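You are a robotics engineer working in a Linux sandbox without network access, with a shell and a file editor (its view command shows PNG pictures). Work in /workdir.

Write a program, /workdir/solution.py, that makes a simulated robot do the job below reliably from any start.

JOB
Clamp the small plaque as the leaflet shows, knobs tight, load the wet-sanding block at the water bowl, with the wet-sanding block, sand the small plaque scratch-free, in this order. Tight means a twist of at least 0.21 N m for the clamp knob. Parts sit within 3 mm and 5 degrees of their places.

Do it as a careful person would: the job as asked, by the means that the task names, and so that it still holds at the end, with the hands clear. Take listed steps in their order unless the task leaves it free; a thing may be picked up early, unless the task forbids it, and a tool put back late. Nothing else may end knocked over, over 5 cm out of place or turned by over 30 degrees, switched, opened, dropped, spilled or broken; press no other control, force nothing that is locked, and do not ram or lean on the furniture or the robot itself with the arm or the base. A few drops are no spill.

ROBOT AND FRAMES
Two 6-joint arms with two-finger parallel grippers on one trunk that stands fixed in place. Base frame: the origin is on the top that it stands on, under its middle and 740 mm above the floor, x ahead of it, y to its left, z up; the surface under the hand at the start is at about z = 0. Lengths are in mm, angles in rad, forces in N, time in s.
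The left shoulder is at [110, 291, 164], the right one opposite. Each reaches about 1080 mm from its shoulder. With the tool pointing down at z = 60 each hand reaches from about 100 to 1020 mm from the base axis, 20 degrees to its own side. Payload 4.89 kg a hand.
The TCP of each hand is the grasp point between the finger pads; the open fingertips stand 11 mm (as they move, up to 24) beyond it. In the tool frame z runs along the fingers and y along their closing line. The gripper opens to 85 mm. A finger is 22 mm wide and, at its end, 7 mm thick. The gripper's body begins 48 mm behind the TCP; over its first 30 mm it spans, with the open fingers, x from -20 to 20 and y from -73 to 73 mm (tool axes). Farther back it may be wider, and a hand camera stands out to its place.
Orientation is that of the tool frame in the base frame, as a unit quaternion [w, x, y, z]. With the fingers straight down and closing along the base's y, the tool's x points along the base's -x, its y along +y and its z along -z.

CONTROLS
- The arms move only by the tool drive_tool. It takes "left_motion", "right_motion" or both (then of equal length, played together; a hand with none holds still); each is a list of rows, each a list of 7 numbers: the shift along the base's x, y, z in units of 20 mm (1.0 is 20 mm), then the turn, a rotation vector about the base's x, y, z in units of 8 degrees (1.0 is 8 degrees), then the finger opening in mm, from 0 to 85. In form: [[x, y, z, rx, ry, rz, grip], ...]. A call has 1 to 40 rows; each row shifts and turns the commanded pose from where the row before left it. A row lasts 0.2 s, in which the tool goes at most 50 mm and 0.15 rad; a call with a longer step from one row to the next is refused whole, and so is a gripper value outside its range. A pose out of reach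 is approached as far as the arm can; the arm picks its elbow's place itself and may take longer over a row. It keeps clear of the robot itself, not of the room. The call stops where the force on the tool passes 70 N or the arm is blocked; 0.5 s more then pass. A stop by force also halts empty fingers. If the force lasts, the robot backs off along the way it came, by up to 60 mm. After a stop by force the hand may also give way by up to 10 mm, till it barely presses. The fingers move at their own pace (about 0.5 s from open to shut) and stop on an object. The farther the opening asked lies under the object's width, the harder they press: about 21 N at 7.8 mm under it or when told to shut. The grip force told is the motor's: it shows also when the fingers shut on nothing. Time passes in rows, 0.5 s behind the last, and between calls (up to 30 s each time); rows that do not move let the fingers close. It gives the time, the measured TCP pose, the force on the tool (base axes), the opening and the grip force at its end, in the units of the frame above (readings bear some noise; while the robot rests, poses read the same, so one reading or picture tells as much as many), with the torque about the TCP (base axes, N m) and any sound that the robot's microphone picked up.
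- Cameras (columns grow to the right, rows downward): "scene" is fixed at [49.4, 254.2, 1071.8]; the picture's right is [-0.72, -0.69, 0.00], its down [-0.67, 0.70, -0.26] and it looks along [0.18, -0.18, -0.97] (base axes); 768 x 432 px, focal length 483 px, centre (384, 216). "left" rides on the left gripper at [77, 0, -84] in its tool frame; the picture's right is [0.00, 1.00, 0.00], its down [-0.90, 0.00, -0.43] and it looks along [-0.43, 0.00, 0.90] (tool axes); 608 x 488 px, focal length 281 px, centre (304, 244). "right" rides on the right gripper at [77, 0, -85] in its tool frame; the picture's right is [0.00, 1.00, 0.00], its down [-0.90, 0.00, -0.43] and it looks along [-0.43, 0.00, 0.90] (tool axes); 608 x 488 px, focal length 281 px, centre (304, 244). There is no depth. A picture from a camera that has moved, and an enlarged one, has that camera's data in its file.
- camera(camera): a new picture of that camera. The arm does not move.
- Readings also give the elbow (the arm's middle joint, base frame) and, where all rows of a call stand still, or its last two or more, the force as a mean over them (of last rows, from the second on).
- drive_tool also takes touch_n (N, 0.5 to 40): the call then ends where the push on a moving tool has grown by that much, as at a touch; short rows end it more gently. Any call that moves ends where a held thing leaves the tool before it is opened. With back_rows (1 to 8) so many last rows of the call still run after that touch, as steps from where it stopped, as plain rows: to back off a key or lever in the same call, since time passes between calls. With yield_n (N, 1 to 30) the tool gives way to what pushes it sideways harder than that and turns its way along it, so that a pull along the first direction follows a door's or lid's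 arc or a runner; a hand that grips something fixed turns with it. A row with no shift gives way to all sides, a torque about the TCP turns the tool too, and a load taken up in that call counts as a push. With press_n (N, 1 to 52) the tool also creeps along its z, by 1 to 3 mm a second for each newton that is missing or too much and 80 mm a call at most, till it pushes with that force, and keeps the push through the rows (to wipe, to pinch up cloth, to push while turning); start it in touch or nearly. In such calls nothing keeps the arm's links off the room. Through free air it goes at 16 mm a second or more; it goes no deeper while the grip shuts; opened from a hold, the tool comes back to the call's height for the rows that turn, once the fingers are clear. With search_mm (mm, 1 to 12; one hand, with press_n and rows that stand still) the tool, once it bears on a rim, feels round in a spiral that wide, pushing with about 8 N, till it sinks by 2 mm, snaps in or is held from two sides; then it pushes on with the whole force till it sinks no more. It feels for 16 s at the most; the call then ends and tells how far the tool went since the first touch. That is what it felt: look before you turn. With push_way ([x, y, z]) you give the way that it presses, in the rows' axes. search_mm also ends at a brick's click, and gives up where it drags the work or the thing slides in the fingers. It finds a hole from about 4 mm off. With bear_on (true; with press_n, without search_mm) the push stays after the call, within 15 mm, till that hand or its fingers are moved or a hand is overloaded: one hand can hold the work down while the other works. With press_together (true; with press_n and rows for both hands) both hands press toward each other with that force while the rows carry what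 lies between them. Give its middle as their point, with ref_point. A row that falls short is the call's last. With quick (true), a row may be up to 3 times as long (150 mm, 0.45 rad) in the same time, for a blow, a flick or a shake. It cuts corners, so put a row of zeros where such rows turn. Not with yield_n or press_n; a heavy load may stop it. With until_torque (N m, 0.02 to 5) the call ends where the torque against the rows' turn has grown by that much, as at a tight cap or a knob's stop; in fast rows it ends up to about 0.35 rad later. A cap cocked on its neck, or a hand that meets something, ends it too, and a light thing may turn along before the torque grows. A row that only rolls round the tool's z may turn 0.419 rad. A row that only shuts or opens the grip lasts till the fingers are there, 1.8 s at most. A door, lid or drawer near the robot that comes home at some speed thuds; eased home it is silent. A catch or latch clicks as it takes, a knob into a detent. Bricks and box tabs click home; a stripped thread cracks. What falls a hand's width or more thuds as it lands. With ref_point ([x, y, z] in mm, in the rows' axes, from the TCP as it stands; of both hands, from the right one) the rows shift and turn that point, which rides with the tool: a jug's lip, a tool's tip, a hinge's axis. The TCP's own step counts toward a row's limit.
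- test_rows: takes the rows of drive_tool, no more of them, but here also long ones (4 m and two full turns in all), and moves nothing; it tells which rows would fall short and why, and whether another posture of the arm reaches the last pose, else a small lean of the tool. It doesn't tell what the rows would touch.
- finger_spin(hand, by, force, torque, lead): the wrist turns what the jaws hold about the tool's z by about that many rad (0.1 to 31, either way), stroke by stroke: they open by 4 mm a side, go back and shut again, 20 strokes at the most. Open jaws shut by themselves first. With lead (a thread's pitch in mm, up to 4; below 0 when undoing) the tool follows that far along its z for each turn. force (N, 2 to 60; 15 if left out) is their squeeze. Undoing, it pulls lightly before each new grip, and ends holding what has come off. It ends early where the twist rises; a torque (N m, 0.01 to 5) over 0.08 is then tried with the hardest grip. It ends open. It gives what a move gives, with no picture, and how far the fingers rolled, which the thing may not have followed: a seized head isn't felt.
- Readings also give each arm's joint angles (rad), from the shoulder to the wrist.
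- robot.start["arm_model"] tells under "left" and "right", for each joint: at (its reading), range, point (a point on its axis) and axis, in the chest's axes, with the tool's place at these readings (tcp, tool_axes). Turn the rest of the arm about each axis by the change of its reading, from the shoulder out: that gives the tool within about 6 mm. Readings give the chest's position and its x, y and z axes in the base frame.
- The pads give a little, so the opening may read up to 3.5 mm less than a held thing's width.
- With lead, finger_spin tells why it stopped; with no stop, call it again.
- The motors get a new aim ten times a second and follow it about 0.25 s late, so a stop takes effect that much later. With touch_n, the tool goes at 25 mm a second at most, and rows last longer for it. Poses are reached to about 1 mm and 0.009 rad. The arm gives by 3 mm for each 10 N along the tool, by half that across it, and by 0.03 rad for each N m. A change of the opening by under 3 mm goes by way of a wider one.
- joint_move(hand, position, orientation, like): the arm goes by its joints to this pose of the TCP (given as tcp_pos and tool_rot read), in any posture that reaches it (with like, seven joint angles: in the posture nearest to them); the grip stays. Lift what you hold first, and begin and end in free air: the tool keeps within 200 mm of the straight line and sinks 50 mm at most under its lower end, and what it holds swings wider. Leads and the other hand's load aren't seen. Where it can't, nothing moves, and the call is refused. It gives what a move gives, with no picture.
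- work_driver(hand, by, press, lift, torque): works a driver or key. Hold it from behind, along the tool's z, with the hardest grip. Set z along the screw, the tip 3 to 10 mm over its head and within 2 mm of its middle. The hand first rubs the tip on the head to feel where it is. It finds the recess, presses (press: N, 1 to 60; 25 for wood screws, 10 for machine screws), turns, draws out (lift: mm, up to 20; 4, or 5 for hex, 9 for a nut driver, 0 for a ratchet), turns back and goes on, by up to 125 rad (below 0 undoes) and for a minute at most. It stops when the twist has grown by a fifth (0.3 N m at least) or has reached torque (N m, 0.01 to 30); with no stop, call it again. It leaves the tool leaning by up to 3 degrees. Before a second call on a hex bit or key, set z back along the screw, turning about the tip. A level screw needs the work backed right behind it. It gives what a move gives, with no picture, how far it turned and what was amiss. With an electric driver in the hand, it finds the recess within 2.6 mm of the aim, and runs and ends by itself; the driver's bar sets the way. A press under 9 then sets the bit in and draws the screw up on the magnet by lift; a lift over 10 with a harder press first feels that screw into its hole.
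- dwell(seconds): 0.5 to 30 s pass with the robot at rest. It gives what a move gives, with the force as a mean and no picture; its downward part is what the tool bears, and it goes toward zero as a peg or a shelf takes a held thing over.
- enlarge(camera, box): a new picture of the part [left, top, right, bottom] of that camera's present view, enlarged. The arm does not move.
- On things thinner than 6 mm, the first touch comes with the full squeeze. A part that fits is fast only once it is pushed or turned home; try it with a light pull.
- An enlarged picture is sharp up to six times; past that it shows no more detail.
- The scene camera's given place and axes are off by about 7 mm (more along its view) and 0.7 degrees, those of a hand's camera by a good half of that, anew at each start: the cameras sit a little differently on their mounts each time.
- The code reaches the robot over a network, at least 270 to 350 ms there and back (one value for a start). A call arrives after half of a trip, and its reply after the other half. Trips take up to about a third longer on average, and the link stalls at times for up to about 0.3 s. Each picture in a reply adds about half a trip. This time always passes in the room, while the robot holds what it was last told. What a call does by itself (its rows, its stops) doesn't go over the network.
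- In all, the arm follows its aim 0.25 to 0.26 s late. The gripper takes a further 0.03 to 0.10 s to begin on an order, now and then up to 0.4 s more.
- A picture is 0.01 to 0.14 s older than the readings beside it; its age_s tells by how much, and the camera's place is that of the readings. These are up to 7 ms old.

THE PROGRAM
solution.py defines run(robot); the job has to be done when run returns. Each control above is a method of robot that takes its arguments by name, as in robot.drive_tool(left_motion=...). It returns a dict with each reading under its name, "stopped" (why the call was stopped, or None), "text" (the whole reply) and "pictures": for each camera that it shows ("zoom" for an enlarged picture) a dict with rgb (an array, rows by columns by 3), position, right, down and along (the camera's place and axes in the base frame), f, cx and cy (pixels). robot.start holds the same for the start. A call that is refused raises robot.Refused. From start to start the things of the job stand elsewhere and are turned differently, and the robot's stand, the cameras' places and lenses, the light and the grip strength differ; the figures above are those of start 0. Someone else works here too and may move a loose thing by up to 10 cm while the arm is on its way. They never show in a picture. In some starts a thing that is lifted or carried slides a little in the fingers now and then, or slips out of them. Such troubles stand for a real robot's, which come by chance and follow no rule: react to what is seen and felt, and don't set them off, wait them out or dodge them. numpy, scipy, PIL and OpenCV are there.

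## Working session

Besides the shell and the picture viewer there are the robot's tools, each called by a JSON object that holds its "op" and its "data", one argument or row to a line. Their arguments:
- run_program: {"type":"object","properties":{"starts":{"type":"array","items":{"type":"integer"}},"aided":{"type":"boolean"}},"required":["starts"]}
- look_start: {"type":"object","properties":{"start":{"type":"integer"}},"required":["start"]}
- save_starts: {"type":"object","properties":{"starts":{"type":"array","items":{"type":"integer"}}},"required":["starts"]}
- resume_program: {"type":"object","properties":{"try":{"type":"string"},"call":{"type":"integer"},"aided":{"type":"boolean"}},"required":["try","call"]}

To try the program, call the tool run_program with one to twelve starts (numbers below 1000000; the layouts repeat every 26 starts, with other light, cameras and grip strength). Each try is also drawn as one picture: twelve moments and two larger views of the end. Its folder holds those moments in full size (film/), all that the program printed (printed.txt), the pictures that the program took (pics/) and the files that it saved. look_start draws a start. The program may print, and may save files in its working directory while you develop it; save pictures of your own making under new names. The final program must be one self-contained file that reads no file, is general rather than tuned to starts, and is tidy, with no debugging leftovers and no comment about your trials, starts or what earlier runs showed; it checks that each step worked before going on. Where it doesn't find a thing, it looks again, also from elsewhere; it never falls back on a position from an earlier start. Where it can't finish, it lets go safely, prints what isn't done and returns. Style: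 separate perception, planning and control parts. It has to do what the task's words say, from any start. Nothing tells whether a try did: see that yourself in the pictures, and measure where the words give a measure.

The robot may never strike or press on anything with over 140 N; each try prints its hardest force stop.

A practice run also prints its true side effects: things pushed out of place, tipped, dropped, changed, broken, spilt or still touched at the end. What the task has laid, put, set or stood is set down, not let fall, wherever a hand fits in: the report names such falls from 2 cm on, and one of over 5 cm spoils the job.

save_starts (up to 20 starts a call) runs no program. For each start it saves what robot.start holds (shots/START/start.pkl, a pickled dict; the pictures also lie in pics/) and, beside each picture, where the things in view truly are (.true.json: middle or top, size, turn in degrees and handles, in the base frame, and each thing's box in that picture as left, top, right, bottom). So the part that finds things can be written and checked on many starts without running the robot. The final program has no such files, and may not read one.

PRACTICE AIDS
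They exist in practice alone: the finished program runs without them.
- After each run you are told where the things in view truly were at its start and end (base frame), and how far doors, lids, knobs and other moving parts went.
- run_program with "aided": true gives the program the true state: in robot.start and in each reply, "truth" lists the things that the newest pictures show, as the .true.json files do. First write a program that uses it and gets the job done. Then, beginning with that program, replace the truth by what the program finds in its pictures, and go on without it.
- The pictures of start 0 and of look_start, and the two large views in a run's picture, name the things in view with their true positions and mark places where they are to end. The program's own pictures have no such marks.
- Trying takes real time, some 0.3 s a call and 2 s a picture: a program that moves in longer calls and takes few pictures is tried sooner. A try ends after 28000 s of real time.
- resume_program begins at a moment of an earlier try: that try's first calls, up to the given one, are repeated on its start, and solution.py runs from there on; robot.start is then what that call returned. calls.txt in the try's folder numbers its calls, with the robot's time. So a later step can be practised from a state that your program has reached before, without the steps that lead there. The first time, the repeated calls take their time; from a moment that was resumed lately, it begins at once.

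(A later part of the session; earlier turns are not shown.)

View /workdir/v/m0.png

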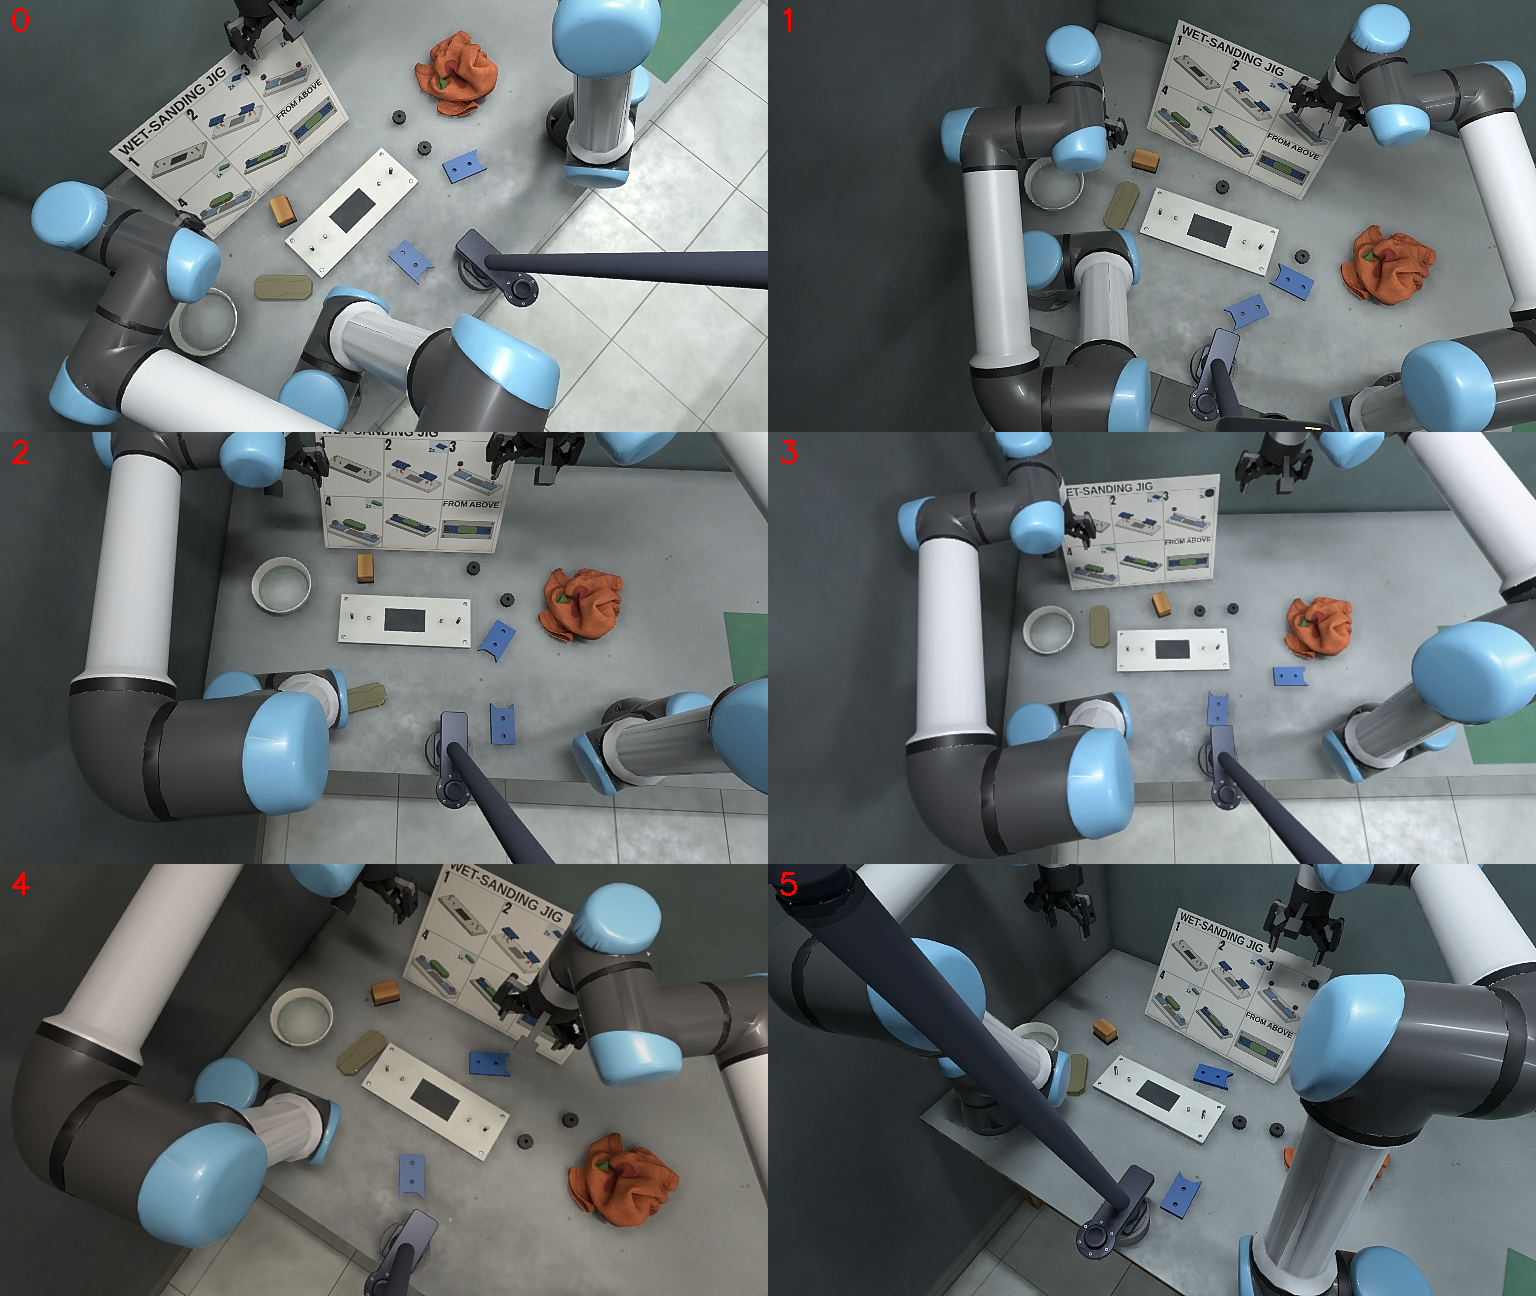

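View /workdir/v/m1.png

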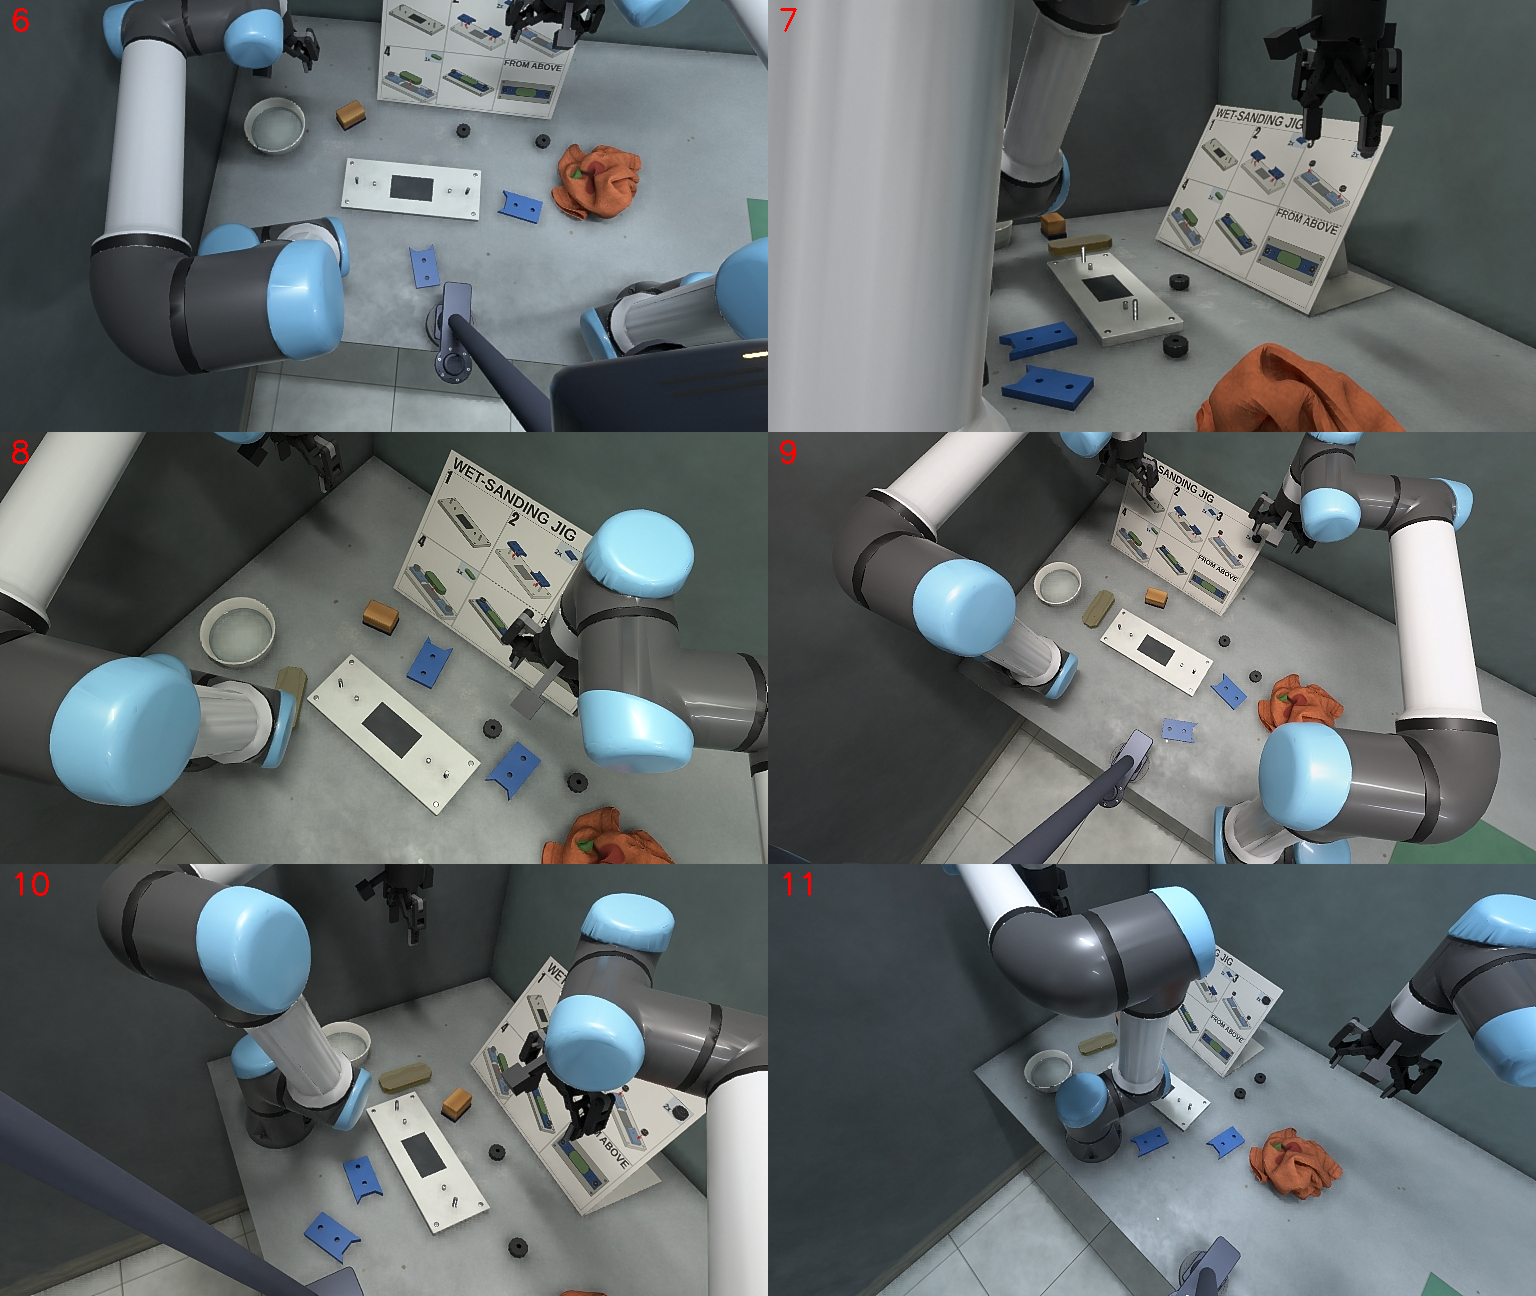

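View /workdir/v/m2.png

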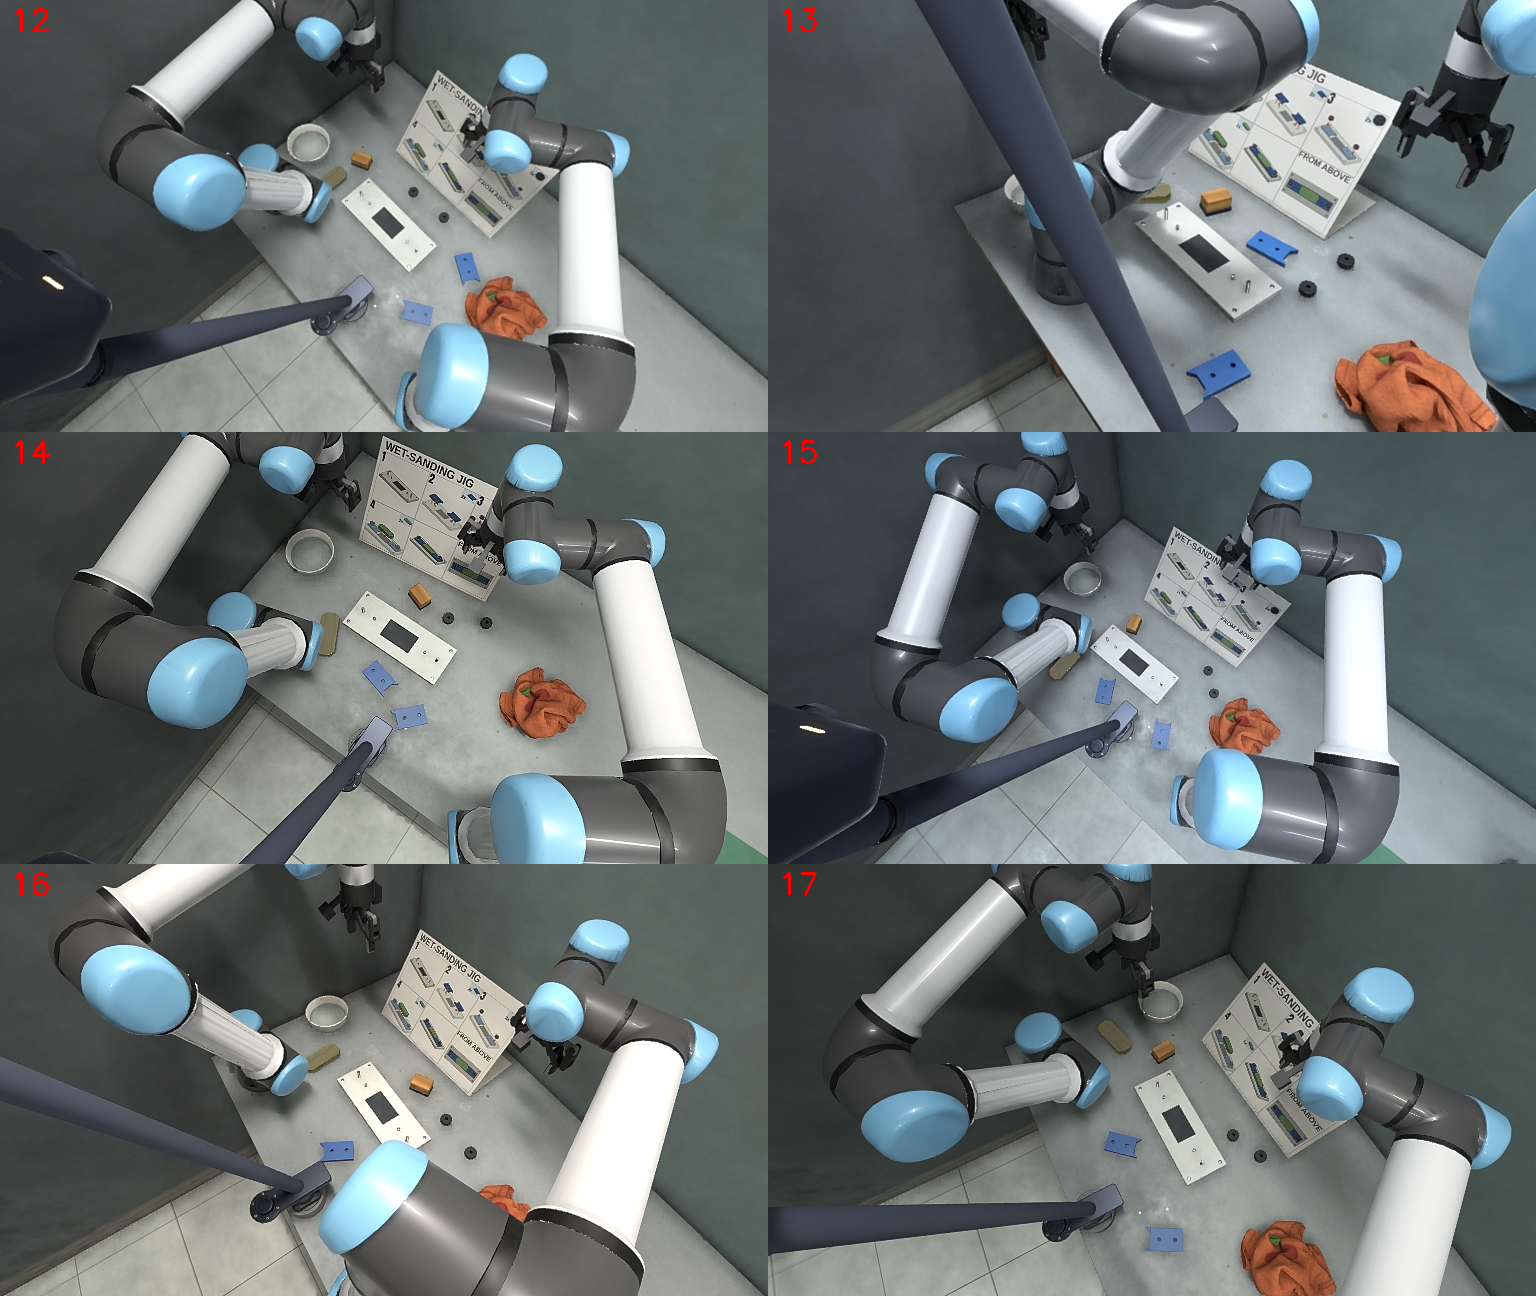

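View /workdir/v/m3.png

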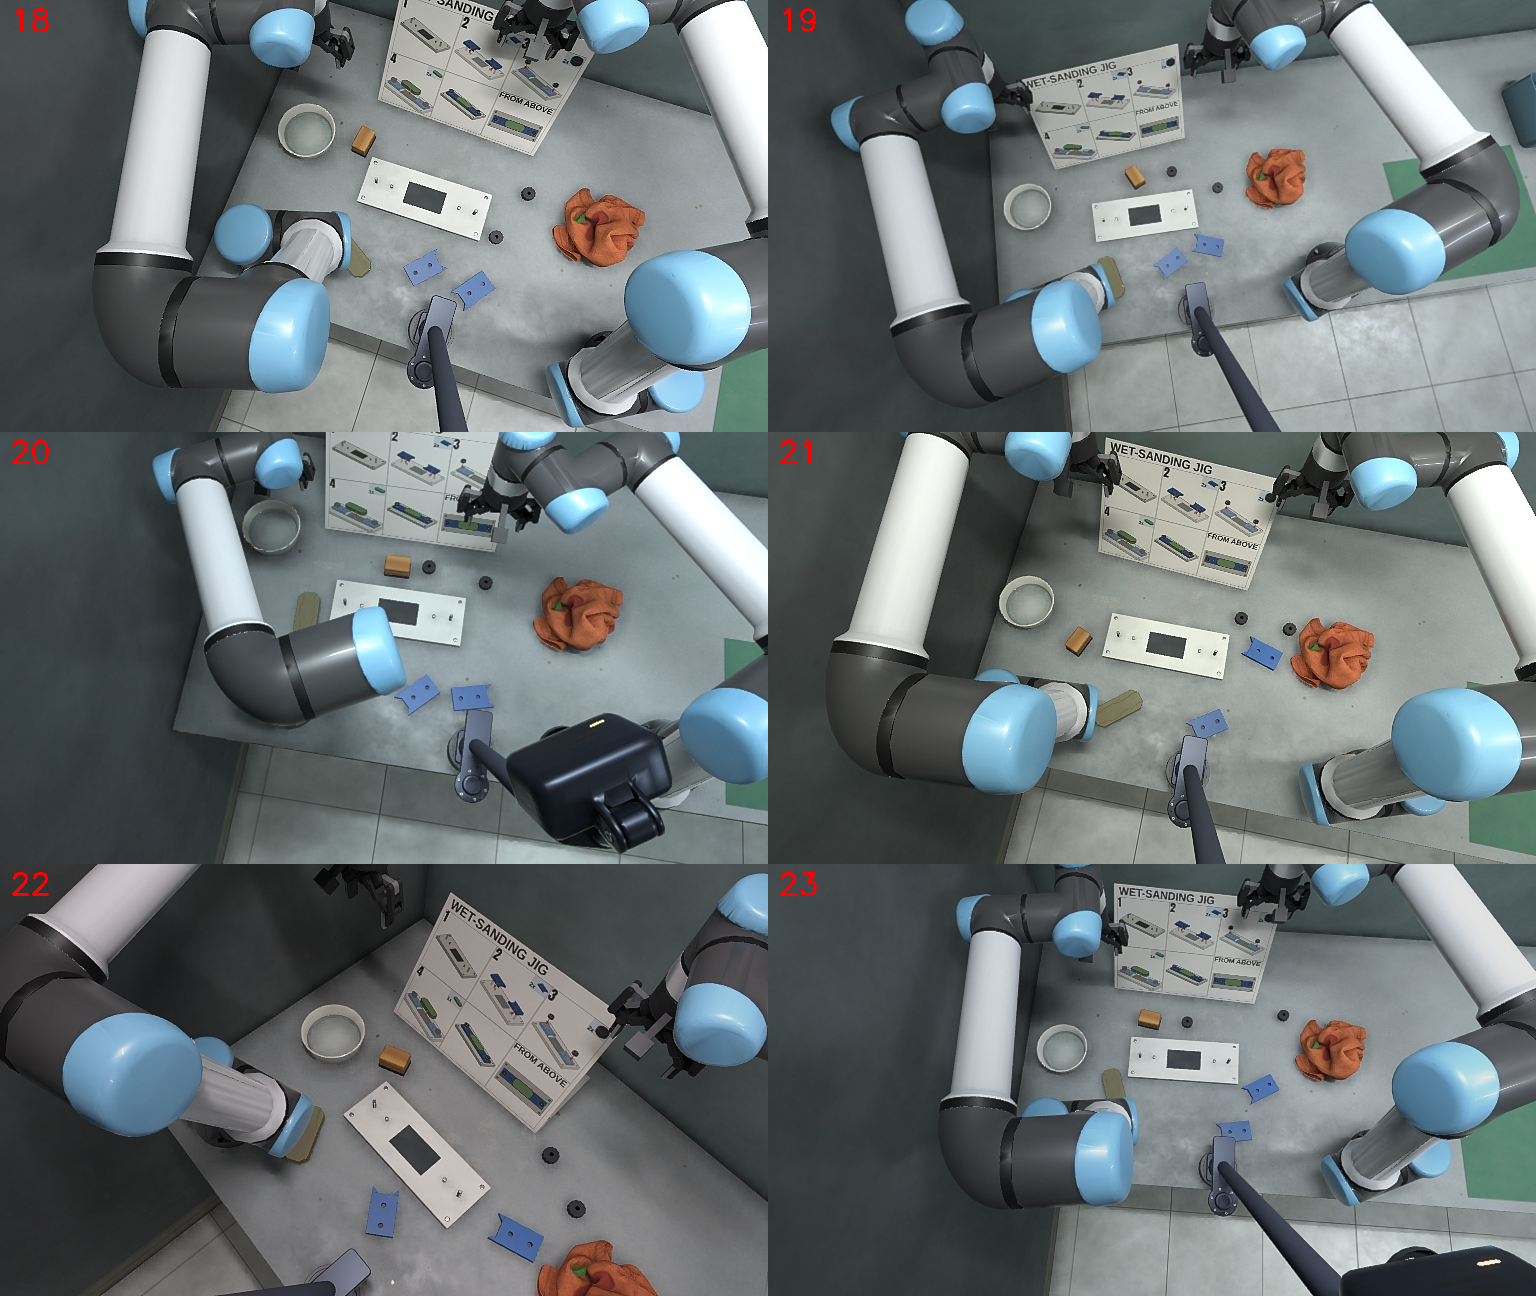

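View /workdir/v/m4.png

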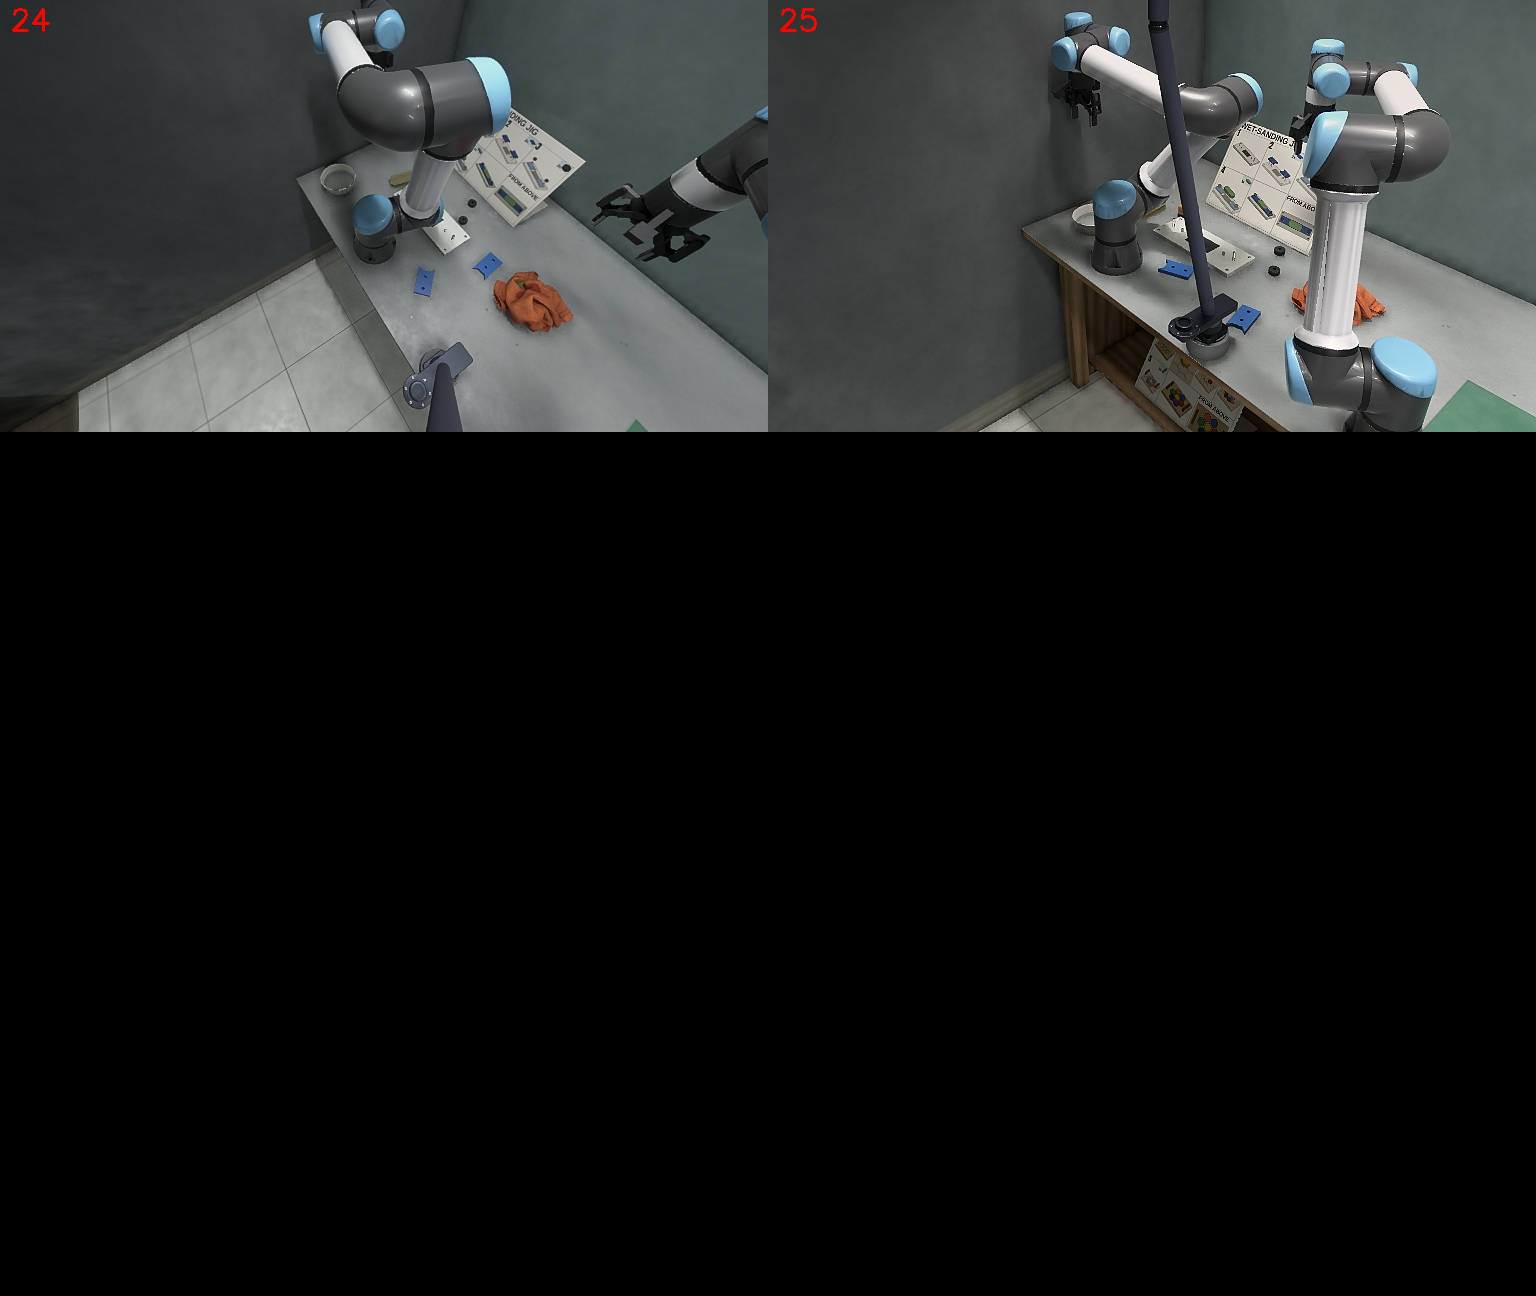

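```bash
cd /workdir; cat > solution.py <<'EOF'
import numpy as np
from PIL import Image
def run(robot):
    r=robot.enlarge(camera='scene',box=[400,100,520,210])
    print(r['text'])
    r=robot.enlarge(camera='scene',box=[480,110,610,220])
    r=robot.enlarge(camera='scene',box=[385,170,510,290])
    r=robot.enlarge(camera='scene',box=[470,190,600,310])
    r=robot.enlarge(camera='scene',box=[270,220,430,360])
    r=robot.enlarge(camera='scene',box=[220,310,340,420])
    print({k:v for k,v in r['pictures']['zoom'].items() if k!='rgb'}, r['pictures']['zoom']['rgb'].shape)
    print(r.get('truth'))
EOF
```

```text
(no output)
```

{"op": "run_program", "data": {
  "starts": [7],
  "aided": true
}}

```text
start 7: the program ran to its end; ended at 3 s after 6 calls; force stops 0; side effects: none; picture: runs/003_start7/film.png
truly, at the start (base frame, mm): small plaque middle [322.0, 542.0, 9.0], turned 1.0 degrees; jig jaw middle [147.0, 82.0, 6.0], turned -43.0 degrees; jig jaw middle [161.0, 196.0, 6.0], turned 5.0 degrees; clamp knob middle [413.0, 286.0, 10.0], turned 67.0 degrees; clamp knob middle [317.0, 97.0, 10.0], turned -178.0 degrees; wet-sanding block middle [295.0, 650.0, 21.0], turned 93.0 degrees; water bowl middle [142.0, 655.0, 22.0], turned -169.0 degrees; orange t-shirt middle [353.0, -117.0, 31.0]; sanding leaflet middle [601.0, 333.0, 133.0], turned -82.0 degrees
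truly, at the end (base frame, mm): small plaque middle [322.0, 542.0, 9.0], turned 1.0 degrees; jig jaw middle [147.0, 82.0, 6.0], turned -43.0 degrees; jig jaw middle [161.0, 196.0, 6.0], turned 5.0 degrees; clamp knob middle [413.0, 286.0, 10.0], turned 67.0 degrees; clamp knob middle [317.0, 97.0, 10.0], turned -178.0 degrees; wet-sanding block middle [295.0, 650.0, 21.0], turned 93.0 degrees; water bowl middle [142.0, 655.0, 22.0], turned -169.0 degrees; orange t-shirt middle [353.0, -117.0, 31.0]; sanding leaflet middle [601.0, 333.0, 133.0], turned -82.0 degrees
3.93 times; it has an f, cx and cy of its own
{'position': array([  41.3, -496.7,  372.9]), 'right': array([ 0.9143, -0.405 ,  0.    ]), 'down': array([-0.1163, -0.2626, -0.9579]), 'along': array([ 0.3879,  0.8758, -0.2872]), 'f': 2284.0, 'cx': 792.4, 'cy': -369.2, 'age_s': 0.091} (432, 768, 3)
[{'name': 'small plaque', 'centre': [322.0, 542.0, 9.0], 'size': [124.0, 52.0, 18.0], 'yaw': 1.0, 'tilt': 0, 'foot_top_z': [0.0, 18.0]}, {'name': 'jig jaw', 'centre': [147.0, 82.0, 6.0], 'size': [91.0, 52.0, 12.0], 'yaw': -43.0, 'tilt': 0, 'foot_top_z': [0.0, 12.0]}, {'name': 'jig jaw', 'centre': [161.0, 196.0, 6.0], 'size': [91.0, 52.0, 12.0], 'yaw': 5.0, 'tilt': 0, 'foot_top_z': [0.0, 12.0]}, {'name': 'clamp knob', 'centre': [413.0, 286.0, 10.0], 'size': [32.0, 32.0, 20.0], 'yaw': 67.0, 'tilt': 0, 'foot_top_z': [0.0, 20.0]}, {'name': 'clamp knob', 'centre': [317.0, 97.0, 10.0], 'size': [32.0, 32.0, 20.0], 'yaw': -178.0, 'tilt': 0, 'foot_top_z': [0.0, 20.0]}, {'name': 'wet-sanding block', 'centre': [295.0, 650.0, 21.0], 'size': [62.0, 40.0, 42.0], 'yaw': 93.0, 'tilt': 0, 'foot_top_z': [0.0, 42.0]}, {'name': 'water bowl', 'centre': [142.0, 655.0, 22.0], 'size': [140.0, 136.0, 45.0], 'yaw': -169.0, 'tilt': 0, 'foot_top_z':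 [0.0, 45.0]}, {'name': 'orange t-shirt', 'centre': [353.0, -117.0, 31.0], 'corners': [[263.0, -137.0, 49.0], [429.0, -219.0, 2.0], [445.0, -63.0, 6.0], [291.0, -26.0, 7.0]], 'top_z': 111.0}, {'name': 'sanding leaflet', 'centre': [601.0, 333.0, 133.0], 'size': [420.0, 193.0, 265.0], 'yaw': -82.0, 'tilt': 0, 'foot_top_z': [0.0, 265.0]}]
```

```bash
cd /workdir; ls -R runs/003_start7; cat runs/003_start7/calls.txt; cd runs/003_start7/pics; python3 -c "
import cv2,glob,numpy as np
f=sorted(glob.glob('*zoom*.png')); print(f)
ims=[cv2.imread(x) for x in f]
cv2.imwrite('/workdir/v/a.png',np.vstack([np.hstack(ims[2*i:2*i+2]) for i in range(3)]))
"
```

```text
runs/003_start7:
calls.txt
film
film.png
pics
printed.txt
solution.py

runs/003_start7/film:
00_0s.png
01_0s.png
02_0s.png
03_0s.png
04_0s.png
05_0s.png
06_3s.png
07_3s.png
08_3s.png
09_3s.png
10_3s.png
11_3s.png

runs/003_start7/pics:
000_left.json
000_left.png
000_right.json
000_right.png
000_scene.json
000_scene.png
001_zoom.json
001_zoom.png
002_zoom.json
002_zoom.png
003_zoom.json
003_zoom.png
004_zoom.json
004_zoom.png
005_zoom.json
005_zoom.png
006_zoom.json
006_zoom.png
1 0.2 s enlarge
2 0.7 s enlarge
3 1.1 s enlarge
4 1.6 s enlarge
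5 2.0 s enlarge
6 2.5 s enlarge
['001_zoom.png', '002_zoom.png', '003_zoom.png', '004_zoom.png', '005_zoom.png', '006_zoom.png']
```

View /workdir/v/a.png

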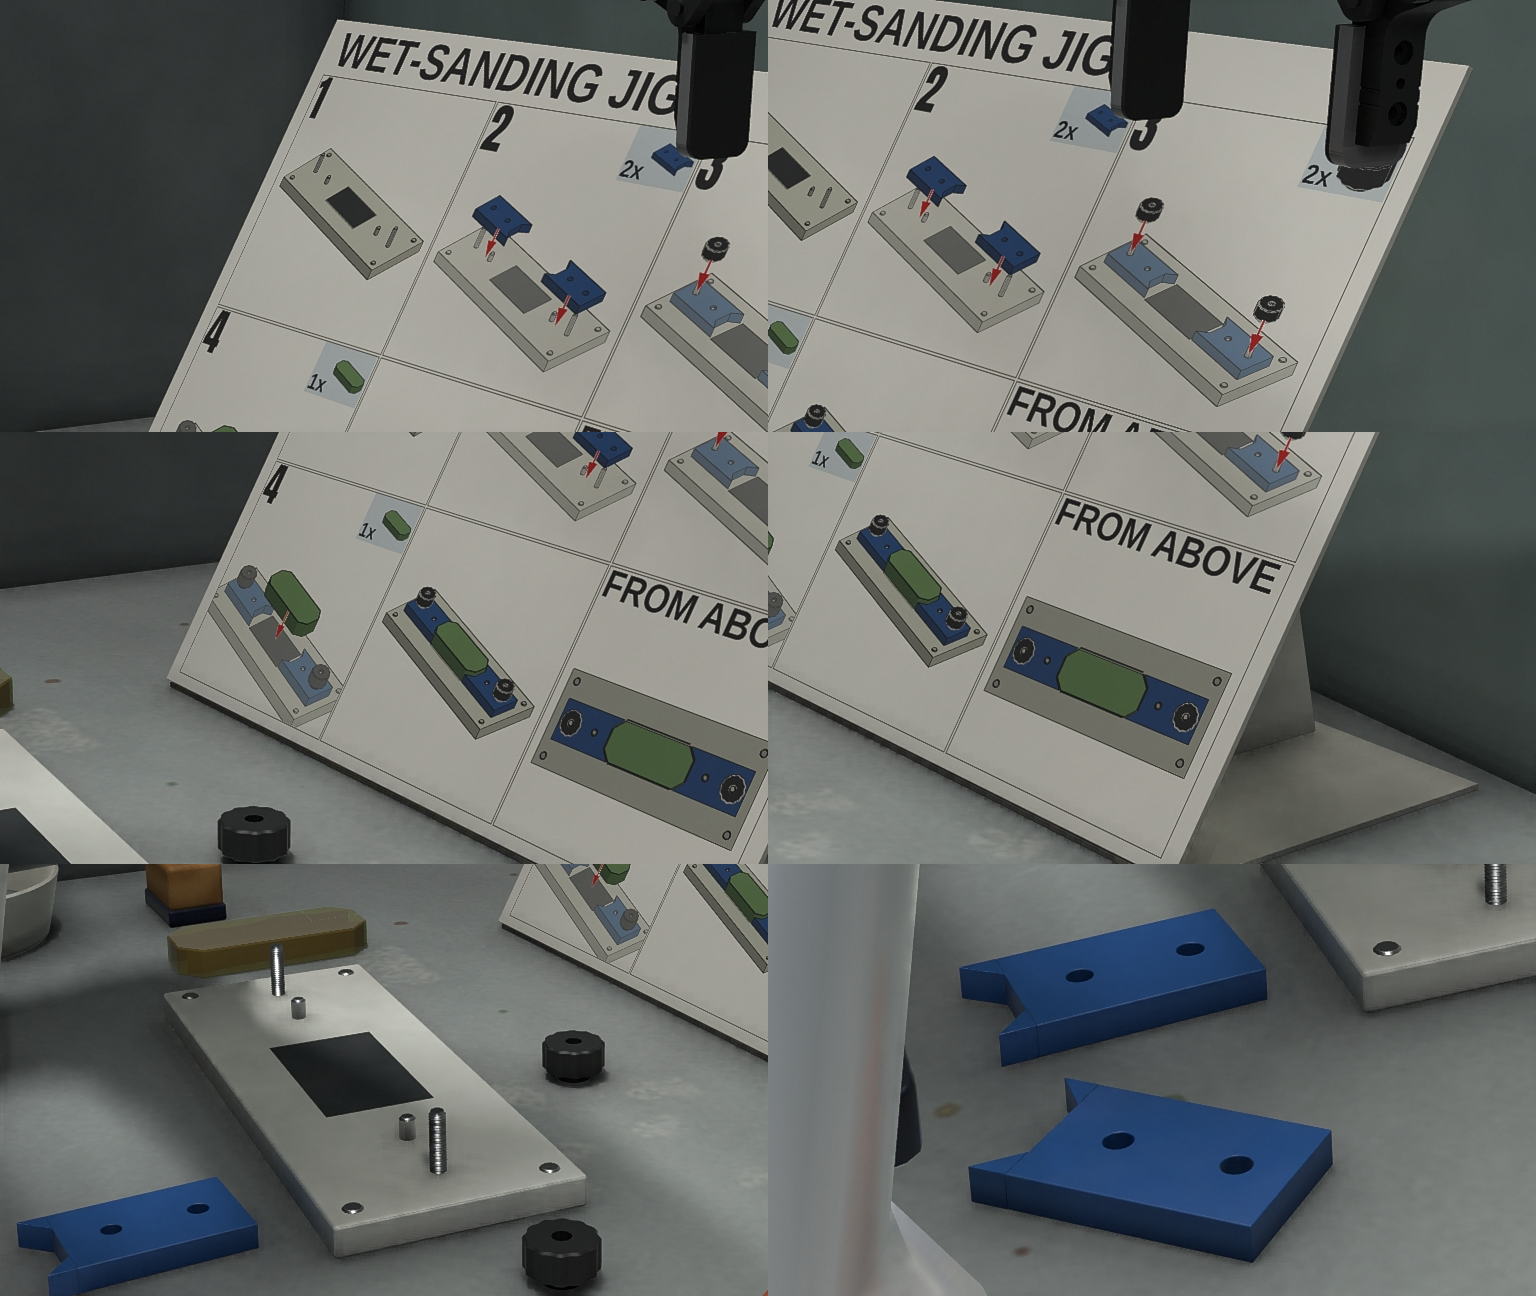

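```bash
cd /workdir; cat > util.py <<'EOF'
import pickle,json,cv2,numpy as np,glob,os
def load(s): return pickle.load(open(f'/workdir/shots/{s}/start.pkl','rb'))
def truth(s):
    out={}
    for c in ('scene','left','right'):
        p=f'/workdir/shots/{s}/pics/000_{c}.true.json'
        if os.path.exists(p):
            for t in json.load(open(p))['things']: out[(t['name'],tuple(t['centre']))]=t
    return list(out.values())
def pic(path):
    path=path.replace('.png','').replace('.json','')
    d=json.load(open(path+'.json'))
    for k in ('position','right','down','along'): d[k]=np.array(d[k],float)
    d['rgb']=cv2.imread(path+'.png')[:,:,::-1].copy()
    return d
def ray(p,u,v): return p['along']+p['right']*(u-p['cx'])/p['f']+p['down']*(v-p['cy'])/p['f']
def onz(p,u,v,z=0):
    d=ray(p,u,v); return p['position']+d*(z-p['position'][2])/d[2]
def proj(p,X):
    X=np.asarray(X,float)-p['position']; w=X@p['along']
    return np.stack([p['cx']+p['f']*(X@p['right'])/w,p['cy']+p['f']*(X@p['down'])/w],-1)
def mont(files,cols,out,scale=1):
    ims=[cv2.imread(f) if isinstance(f,str) else f for f in files]
    ims=[cv2.resize(i,None,fx=scale,fy=scale,interpolation=cv2.INTER_AREA) for i in ims]
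    h=max(i.shape[0] for i in ims); w=max(i.shape[1] for i in ims)
    ims=[cv2.copyMakeBorder(i,0,h-i.shape[0],0,w-i.shape[1],0) for i in ims]
    while len(ims)%cols: ims.append(ims[0]*0)
    cv2.imwrite(out,np.vstack([np.hstack(ims[k:k+cols]) for k in range(0,len(ims),cols)]))
EOF
python3 -c "
from util import *
p=load(24)['pictures']['scene']
print('floor/wall',onz(p,100,400,-740),onz(p,310,262,-740),'table',onz(p,297,178),onz(p,370,143),onz(p,410,362),onz(p,760,370))
p=load(9)['pictures']['scene']
print('floor/wall',onz(p,945-768,850-432,-740),onz(p,1025-768,728-432,-740),'table',onz(p,957-768,668-432),onz(p,1100-768,490-432))
p=load(2)['pictures']['scene']
print('floor/wall',onz(p,258,860-432,-740),onz(p,268,820-432,-740),'table',onz(p,207,660-432),onz(p,235,500-432),onz(p,700,472-432))
p=load(16)['pictures']['scene']
print('floor/wall',onz(p,5,1188-864,-740),onz(p,210,1135-864,-740),'table',onz(p,390,985-864),onz(p,270,1032-864))
p=load(8)['pictures']['scene']
print('table',onz(p,372,457-432),onz(p,150,645-432),onz(p,100,860-432,-740))
im=load(8)['pictures']['scene']['rgb'][:,:,::-1]; im2=load(16)['pictures']['scene']['rgb'][:,:,::-1]; im3=load(17)['pictures']['scene']['rgb'][:,:,::-1];im4=load(25)['pictures']['scene']['rgb'][:,:,::-1]
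def draw(s,wy,wx):
    p=load(s)['pictures']['scene']; im=np.clip(p['rgb'][:,:,::-1]*1.8,0,255).astype('uint8').copy()
    for dy,c in ((0,(0,0,255)),(50,(0,255,0))):
      for a,b in (((wx+dy,wy+dy,0),(wx+dy,wy+dy,400)),((-300,wy+dy,-740),(300,wy+dy,-740))):
        cv2.line(im,tuple(proj(p,a).astype(int)),tuple(proj(p,b).astype(int)),c,1)
    return im
mont([draw(17,560,750),draw(25,760,750)],2,'v/a.png')
"
```

```text
floor/wall [-1373.68437625   737.4572187   -740.        ] [-188.76368204  853.75211943 -740.        ] table [-50.33983447 861.73035395   0.        ] [318.5388983  878.72387254   0.        ] [-39.3355283   52.44465923   0.        ] [ 778.45410167 -487.83932848    0.        ]
floor/wall [-728.75853052  514.80813418 -740.        ] [-148.66085648  549.33296571 -740.        ] table [-58.41797994 563.1604297    0.        ] [673.81435648 579.56606452   0.        ]
floor/wall [-415.15765425  572.79378404 -740.        ] [-276.13660914  552.43717826 -740.        ] table [169.15434078 567.57135843   0.        ] [600.31743041 558.77991809   0.        ] [ 751.90970631 -668.94306464    0.        ]
floor/wall [-1170.88556116  1057.78834564  -740.        ] [-292.59238893  796.01241088 -740.        ] table [ 6.02629782e+02  5.28712280e+02 -1.13686838e-13] [142.2742311  563.04187125   0.        ]
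table [750.96987274 617.07194436   0.        ] [116.12362113 621.6648976    0.        ] [-369.91281844  660.90168169 -740.        ]
```

View /workdir/v/a.png

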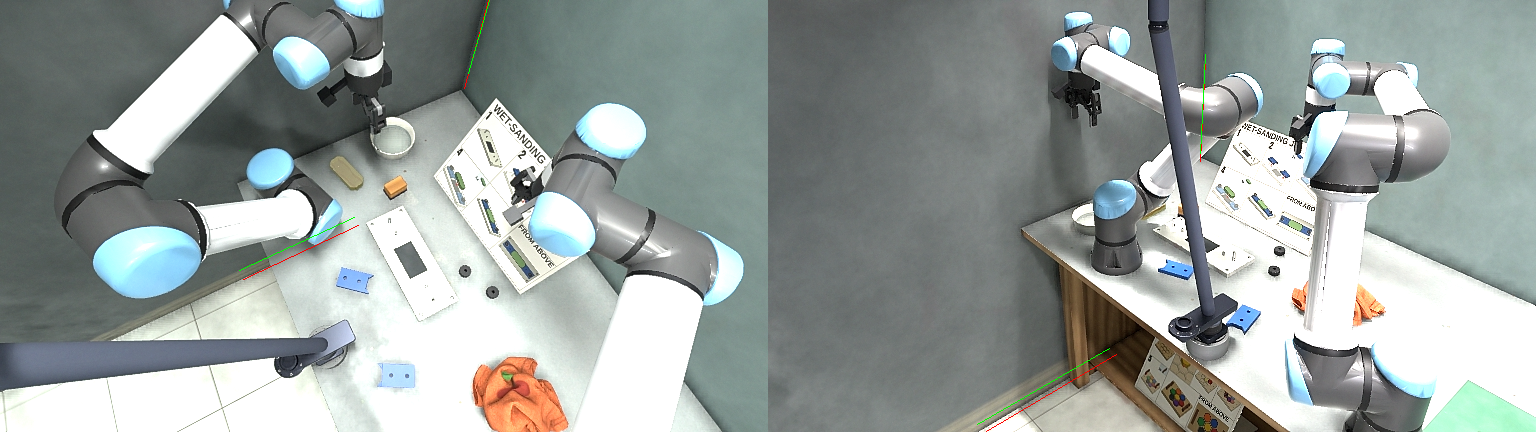

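```bash
cd /workdir; cat > exp_core.py <<'EOF'
import numpy as np, pickle
from scipy.spatial.transform import Rotation as Rot
def qR(q): return Rot.from_quat([q[1],q[2],q[3],q[0]]).as_matrix()
DOWN=np.diag([-1.,1,-1])
def Rz(a): return Rot.from_euler('z',a,degrees=True).as_matrix()
class Arm:
    def __init__(s,robot,side):
        s.r=robot; s.side=side; s.grip=85; s.upd(robot.start); s.p=s.pos.copy(); s.R=s.rot.copy()
    def upd(s,r):
        s.last=r
        s.pos=np.array(r[s.side+'_tcp_pos']); s.rot=qR(r[s.side+'_tool_rot'])
        s.f=np.array(r[s.side+'_wrist_force']); s.w=r[s.side+'_width']
    def rows(s,p,R,step=40,grip=None):
        d=np.array(p,float)-s.p; rv=Rot.from_matrix(R@s.R.T).as_rotvec()
        n=int(max(1,np.ceil(np.linalg.norm(d)/step),np.ceil(np.linalg.norm(rv)/0.14)))
        return [[*map(float,d/n/20),*map(float,np.degrees(rv)/n/8),float(s.grip)]]*n
    def go(s,p=None,R=None,step=40,grip=None,still=0,**k):
        if grip is not None: s.grip=grip
        p=s.p if p is None else np.array(p,float); R=s.R if R is None else R
        rows=s.rows(p,R,step)+[[0,0,0,0,0,0,float(s.grip)]]*still
        r=s.r.drive_tool(**{s.side+'_motion':rows},**k)
        s.upd(r); s.p=p; s.R=R
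        print(s.side,'go',np.round(p,1),'->',s.pos,'f',s.f,'w',s.w,'stop',r['stopped'],'pics',list(r.get('pictures',{})),'t',r['t'])
        if r['stopped'] or k: s.p=s.pos.copy(); print(r['text'].split('t:')[0][:600])
        return r
    def look(s): return s.r.camera(camera=s.side)['pictures'][s.side]
EOF
cat exp_core.py > solution.py; cat >> solution.py <<'EOF'
def run(robot):
    L=Arm(robot,'left'); R=Arm(robot,'right')
    r=L.go([300,331,200]); print(r['text']); print(r.keys())
    L.go([300,331,90]); L.look()
    robot.enlarge(camera='left',box=[204,100,404,300])
    L.go([340,331,120]); L.look()
    L.go([400,215,120]); L.look()
    L.go([300,160,120]); L.look()
    L.go([400,380,200]); L.look()
    R.go([400,-100,300])
    R.go([300,-119,90]); R.look()
    R.go([200,-153,90]); R.look()
    R.go([280,-20,110]); R.look()
    r=robot.test_rows(right_motion=[[0,25,0,0,0,0,85],[0,10,0,0,0,0,85]]); print(r)
    r=robot.test_rows(left_motion=[[-15,-10,-9,0,0,0,85]]); print(r)
EOF
```

```text
(no output)
```

{"op": "run_program", "data": {
  "starts": [0]
}}

```text
start 0: the program ran to its end; ended at 22 s after 21 calls; force stops 0; side effects: none; picture: runs/004_start0/film.png
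truly, at the start (base frame, mm): small plaque middle [282.0, 331.0, 9.0], turned 44.0 degrees; jig jaw middle [185.0, -153.0, 6.0], turned 68.0 degrees; jig jaw middle [120.0, 96.0, 6.0], turned 0.0 degrees; clamp knob middle [281.0, -119.0, 10.0], turned 140.0 degrees; clamp knob middle [378.0, -134.0, 10.0], turned 137.0 degrees; wet-sanding block middle [406.0, 215.0, 21.0], turned 159.0 degrees; water bowl middle [343.0, 492.0, 22.0], turned -76.0 degrees; sanding leaflet middle [564.0, 157.0, 133.0], turned -91.0 degrees
truly, at the end (base frame, mm): small plaque middle [282.0, 331.0, 9.0], turned 44.0 degrees; jig jaw middle [185.0, -153.0, 6.0], turned 68.0 degrees; jig jaw middle [120.0, 96.0, 6.0], turned 0.0 degrees; clamp knob middle [281.0, -119.0, 10.0], turned 140.0 degrees; wet-sanding block middle [406.0, 215.0, 21.0], turned 159.0 degrees; water bowl middle [343.0, 492.0, 22.0], turned -76.0 degrees; sanding leaflet middle [564.0, 157.0, 133.0], turned -91.0 degrees; orange t-shirt middle [353.0, -317.0, 31.0]
finger_force: 0.0
right_joint angles: [0.517, 0.387, 0.0, 1.215, 1.602, 1.571, 0.517]
right_elbow: [197.0, -333.0, 558.8]
left joints allow a turn about the tool's z of: [2.793, -3.142]
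chest position: [-0.1, -0.0, 164.0]
chest axes: [[1.0, 0.0, 0.0], [0.0, 1.0, 0.0], [0.0, 0.0, 1.0]]
dict_keys(['stopped', 'text', 't', 'left_tcp_pos', 'left_tool_rot', 'left_wrist_force', 'left_moment', 'left_width', 'left_finger_force', 'left_joint angles', 'left_elbow', 'right_tcp_pos', 'right_tool_rot', 'right_wrist_force', 'right_moment', 'right_width', 'right_finger_force', 'right_joint angles', 'right_elbow', "left joints allow a turn about the tool's z of", 'chest position', 'chest axes', 'pictures'])
left go [300. 331.  90.] -> [300.4 331.9  89. ] f [-0.3 -0.4 -0.2] w 85.2 stop None pics [] t 3.0
left go [340. 331. 120.] -> [340.7 330.3 118. ] f [ 1.2 -0.3 -0.8] w 85.2 stop None pics [] t 5.3
left go [400. 215. 120.] -> [400.7 213.3 118. ] f [-0.7 -0.4  0. ] w 85.2 stop None pics [] t 7.5
left go [300. 160. 120.] -> [300.9 159.9 117.3] f [ 0.2  0.6 -1.2] w 85.2 stop None pics [] t 9.4
left go [400. 380. 200.] -> [400.  379.8 197.6] f [-0.6 -0.8 -0.4] w 85.2 stop None pics [] t 12.2
right go [ 400. -100.  300.] -> [ 399.2 -101.4  299.3] f [-0.5 -0.6  0.4] w 85.2 stop None pics [] t 14.6
right go [ 300. -119.   90.] -> [ 300.  -120.6   89.1] f [0.8 0.1 0.6] w 85.2 stop None pics [] t 16.6
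right go [ 200. -153.   90.] -> [ 197.2 -153.4   89. ] f [-0.8  0.8 -0.3] w 85.2 stop None pics [] t 18.6
right go [280. -20. 110.] -> [279.2 -21.2 108.6] f [ 0.3 -0.9  0.2] w 85.2 stop None pics [] t 20.8
{'stopped': None, 'text': 'right hand would fall short: row 1, 2 (row 1: the arm would meet the other arm; short by 183.0 mm and 0.0 rad; no clear posture reaches the last pose from here)', 'right hand would fall short': 'row 1, 2 (row 1: the arm would meet the other arm; short by 183.0 mm and 0.0 rad; no clear posture reaches the last pose from here)', 'pictures': {}}
{'stopped': None, 'text': "left hand would fall short: row 1 (row 1: the arm would meet the robot's body; short by 140.0 mm and 0.0 rad; no clear posture reaches the last pose from here; it does with the tool turned by [-0.262, 0.0, 0.0] rad about the base axes)", 'left hand would fall short': "row 1 (row 1: the arm would meet the robot's body; short by 140.0 mm and 0.0 rad; no clear posture reaches the last pose from here; it does with the tool turned by [-0.262, 0.0, 0.0] rad about the base axes)", 'pictures': {}}
```

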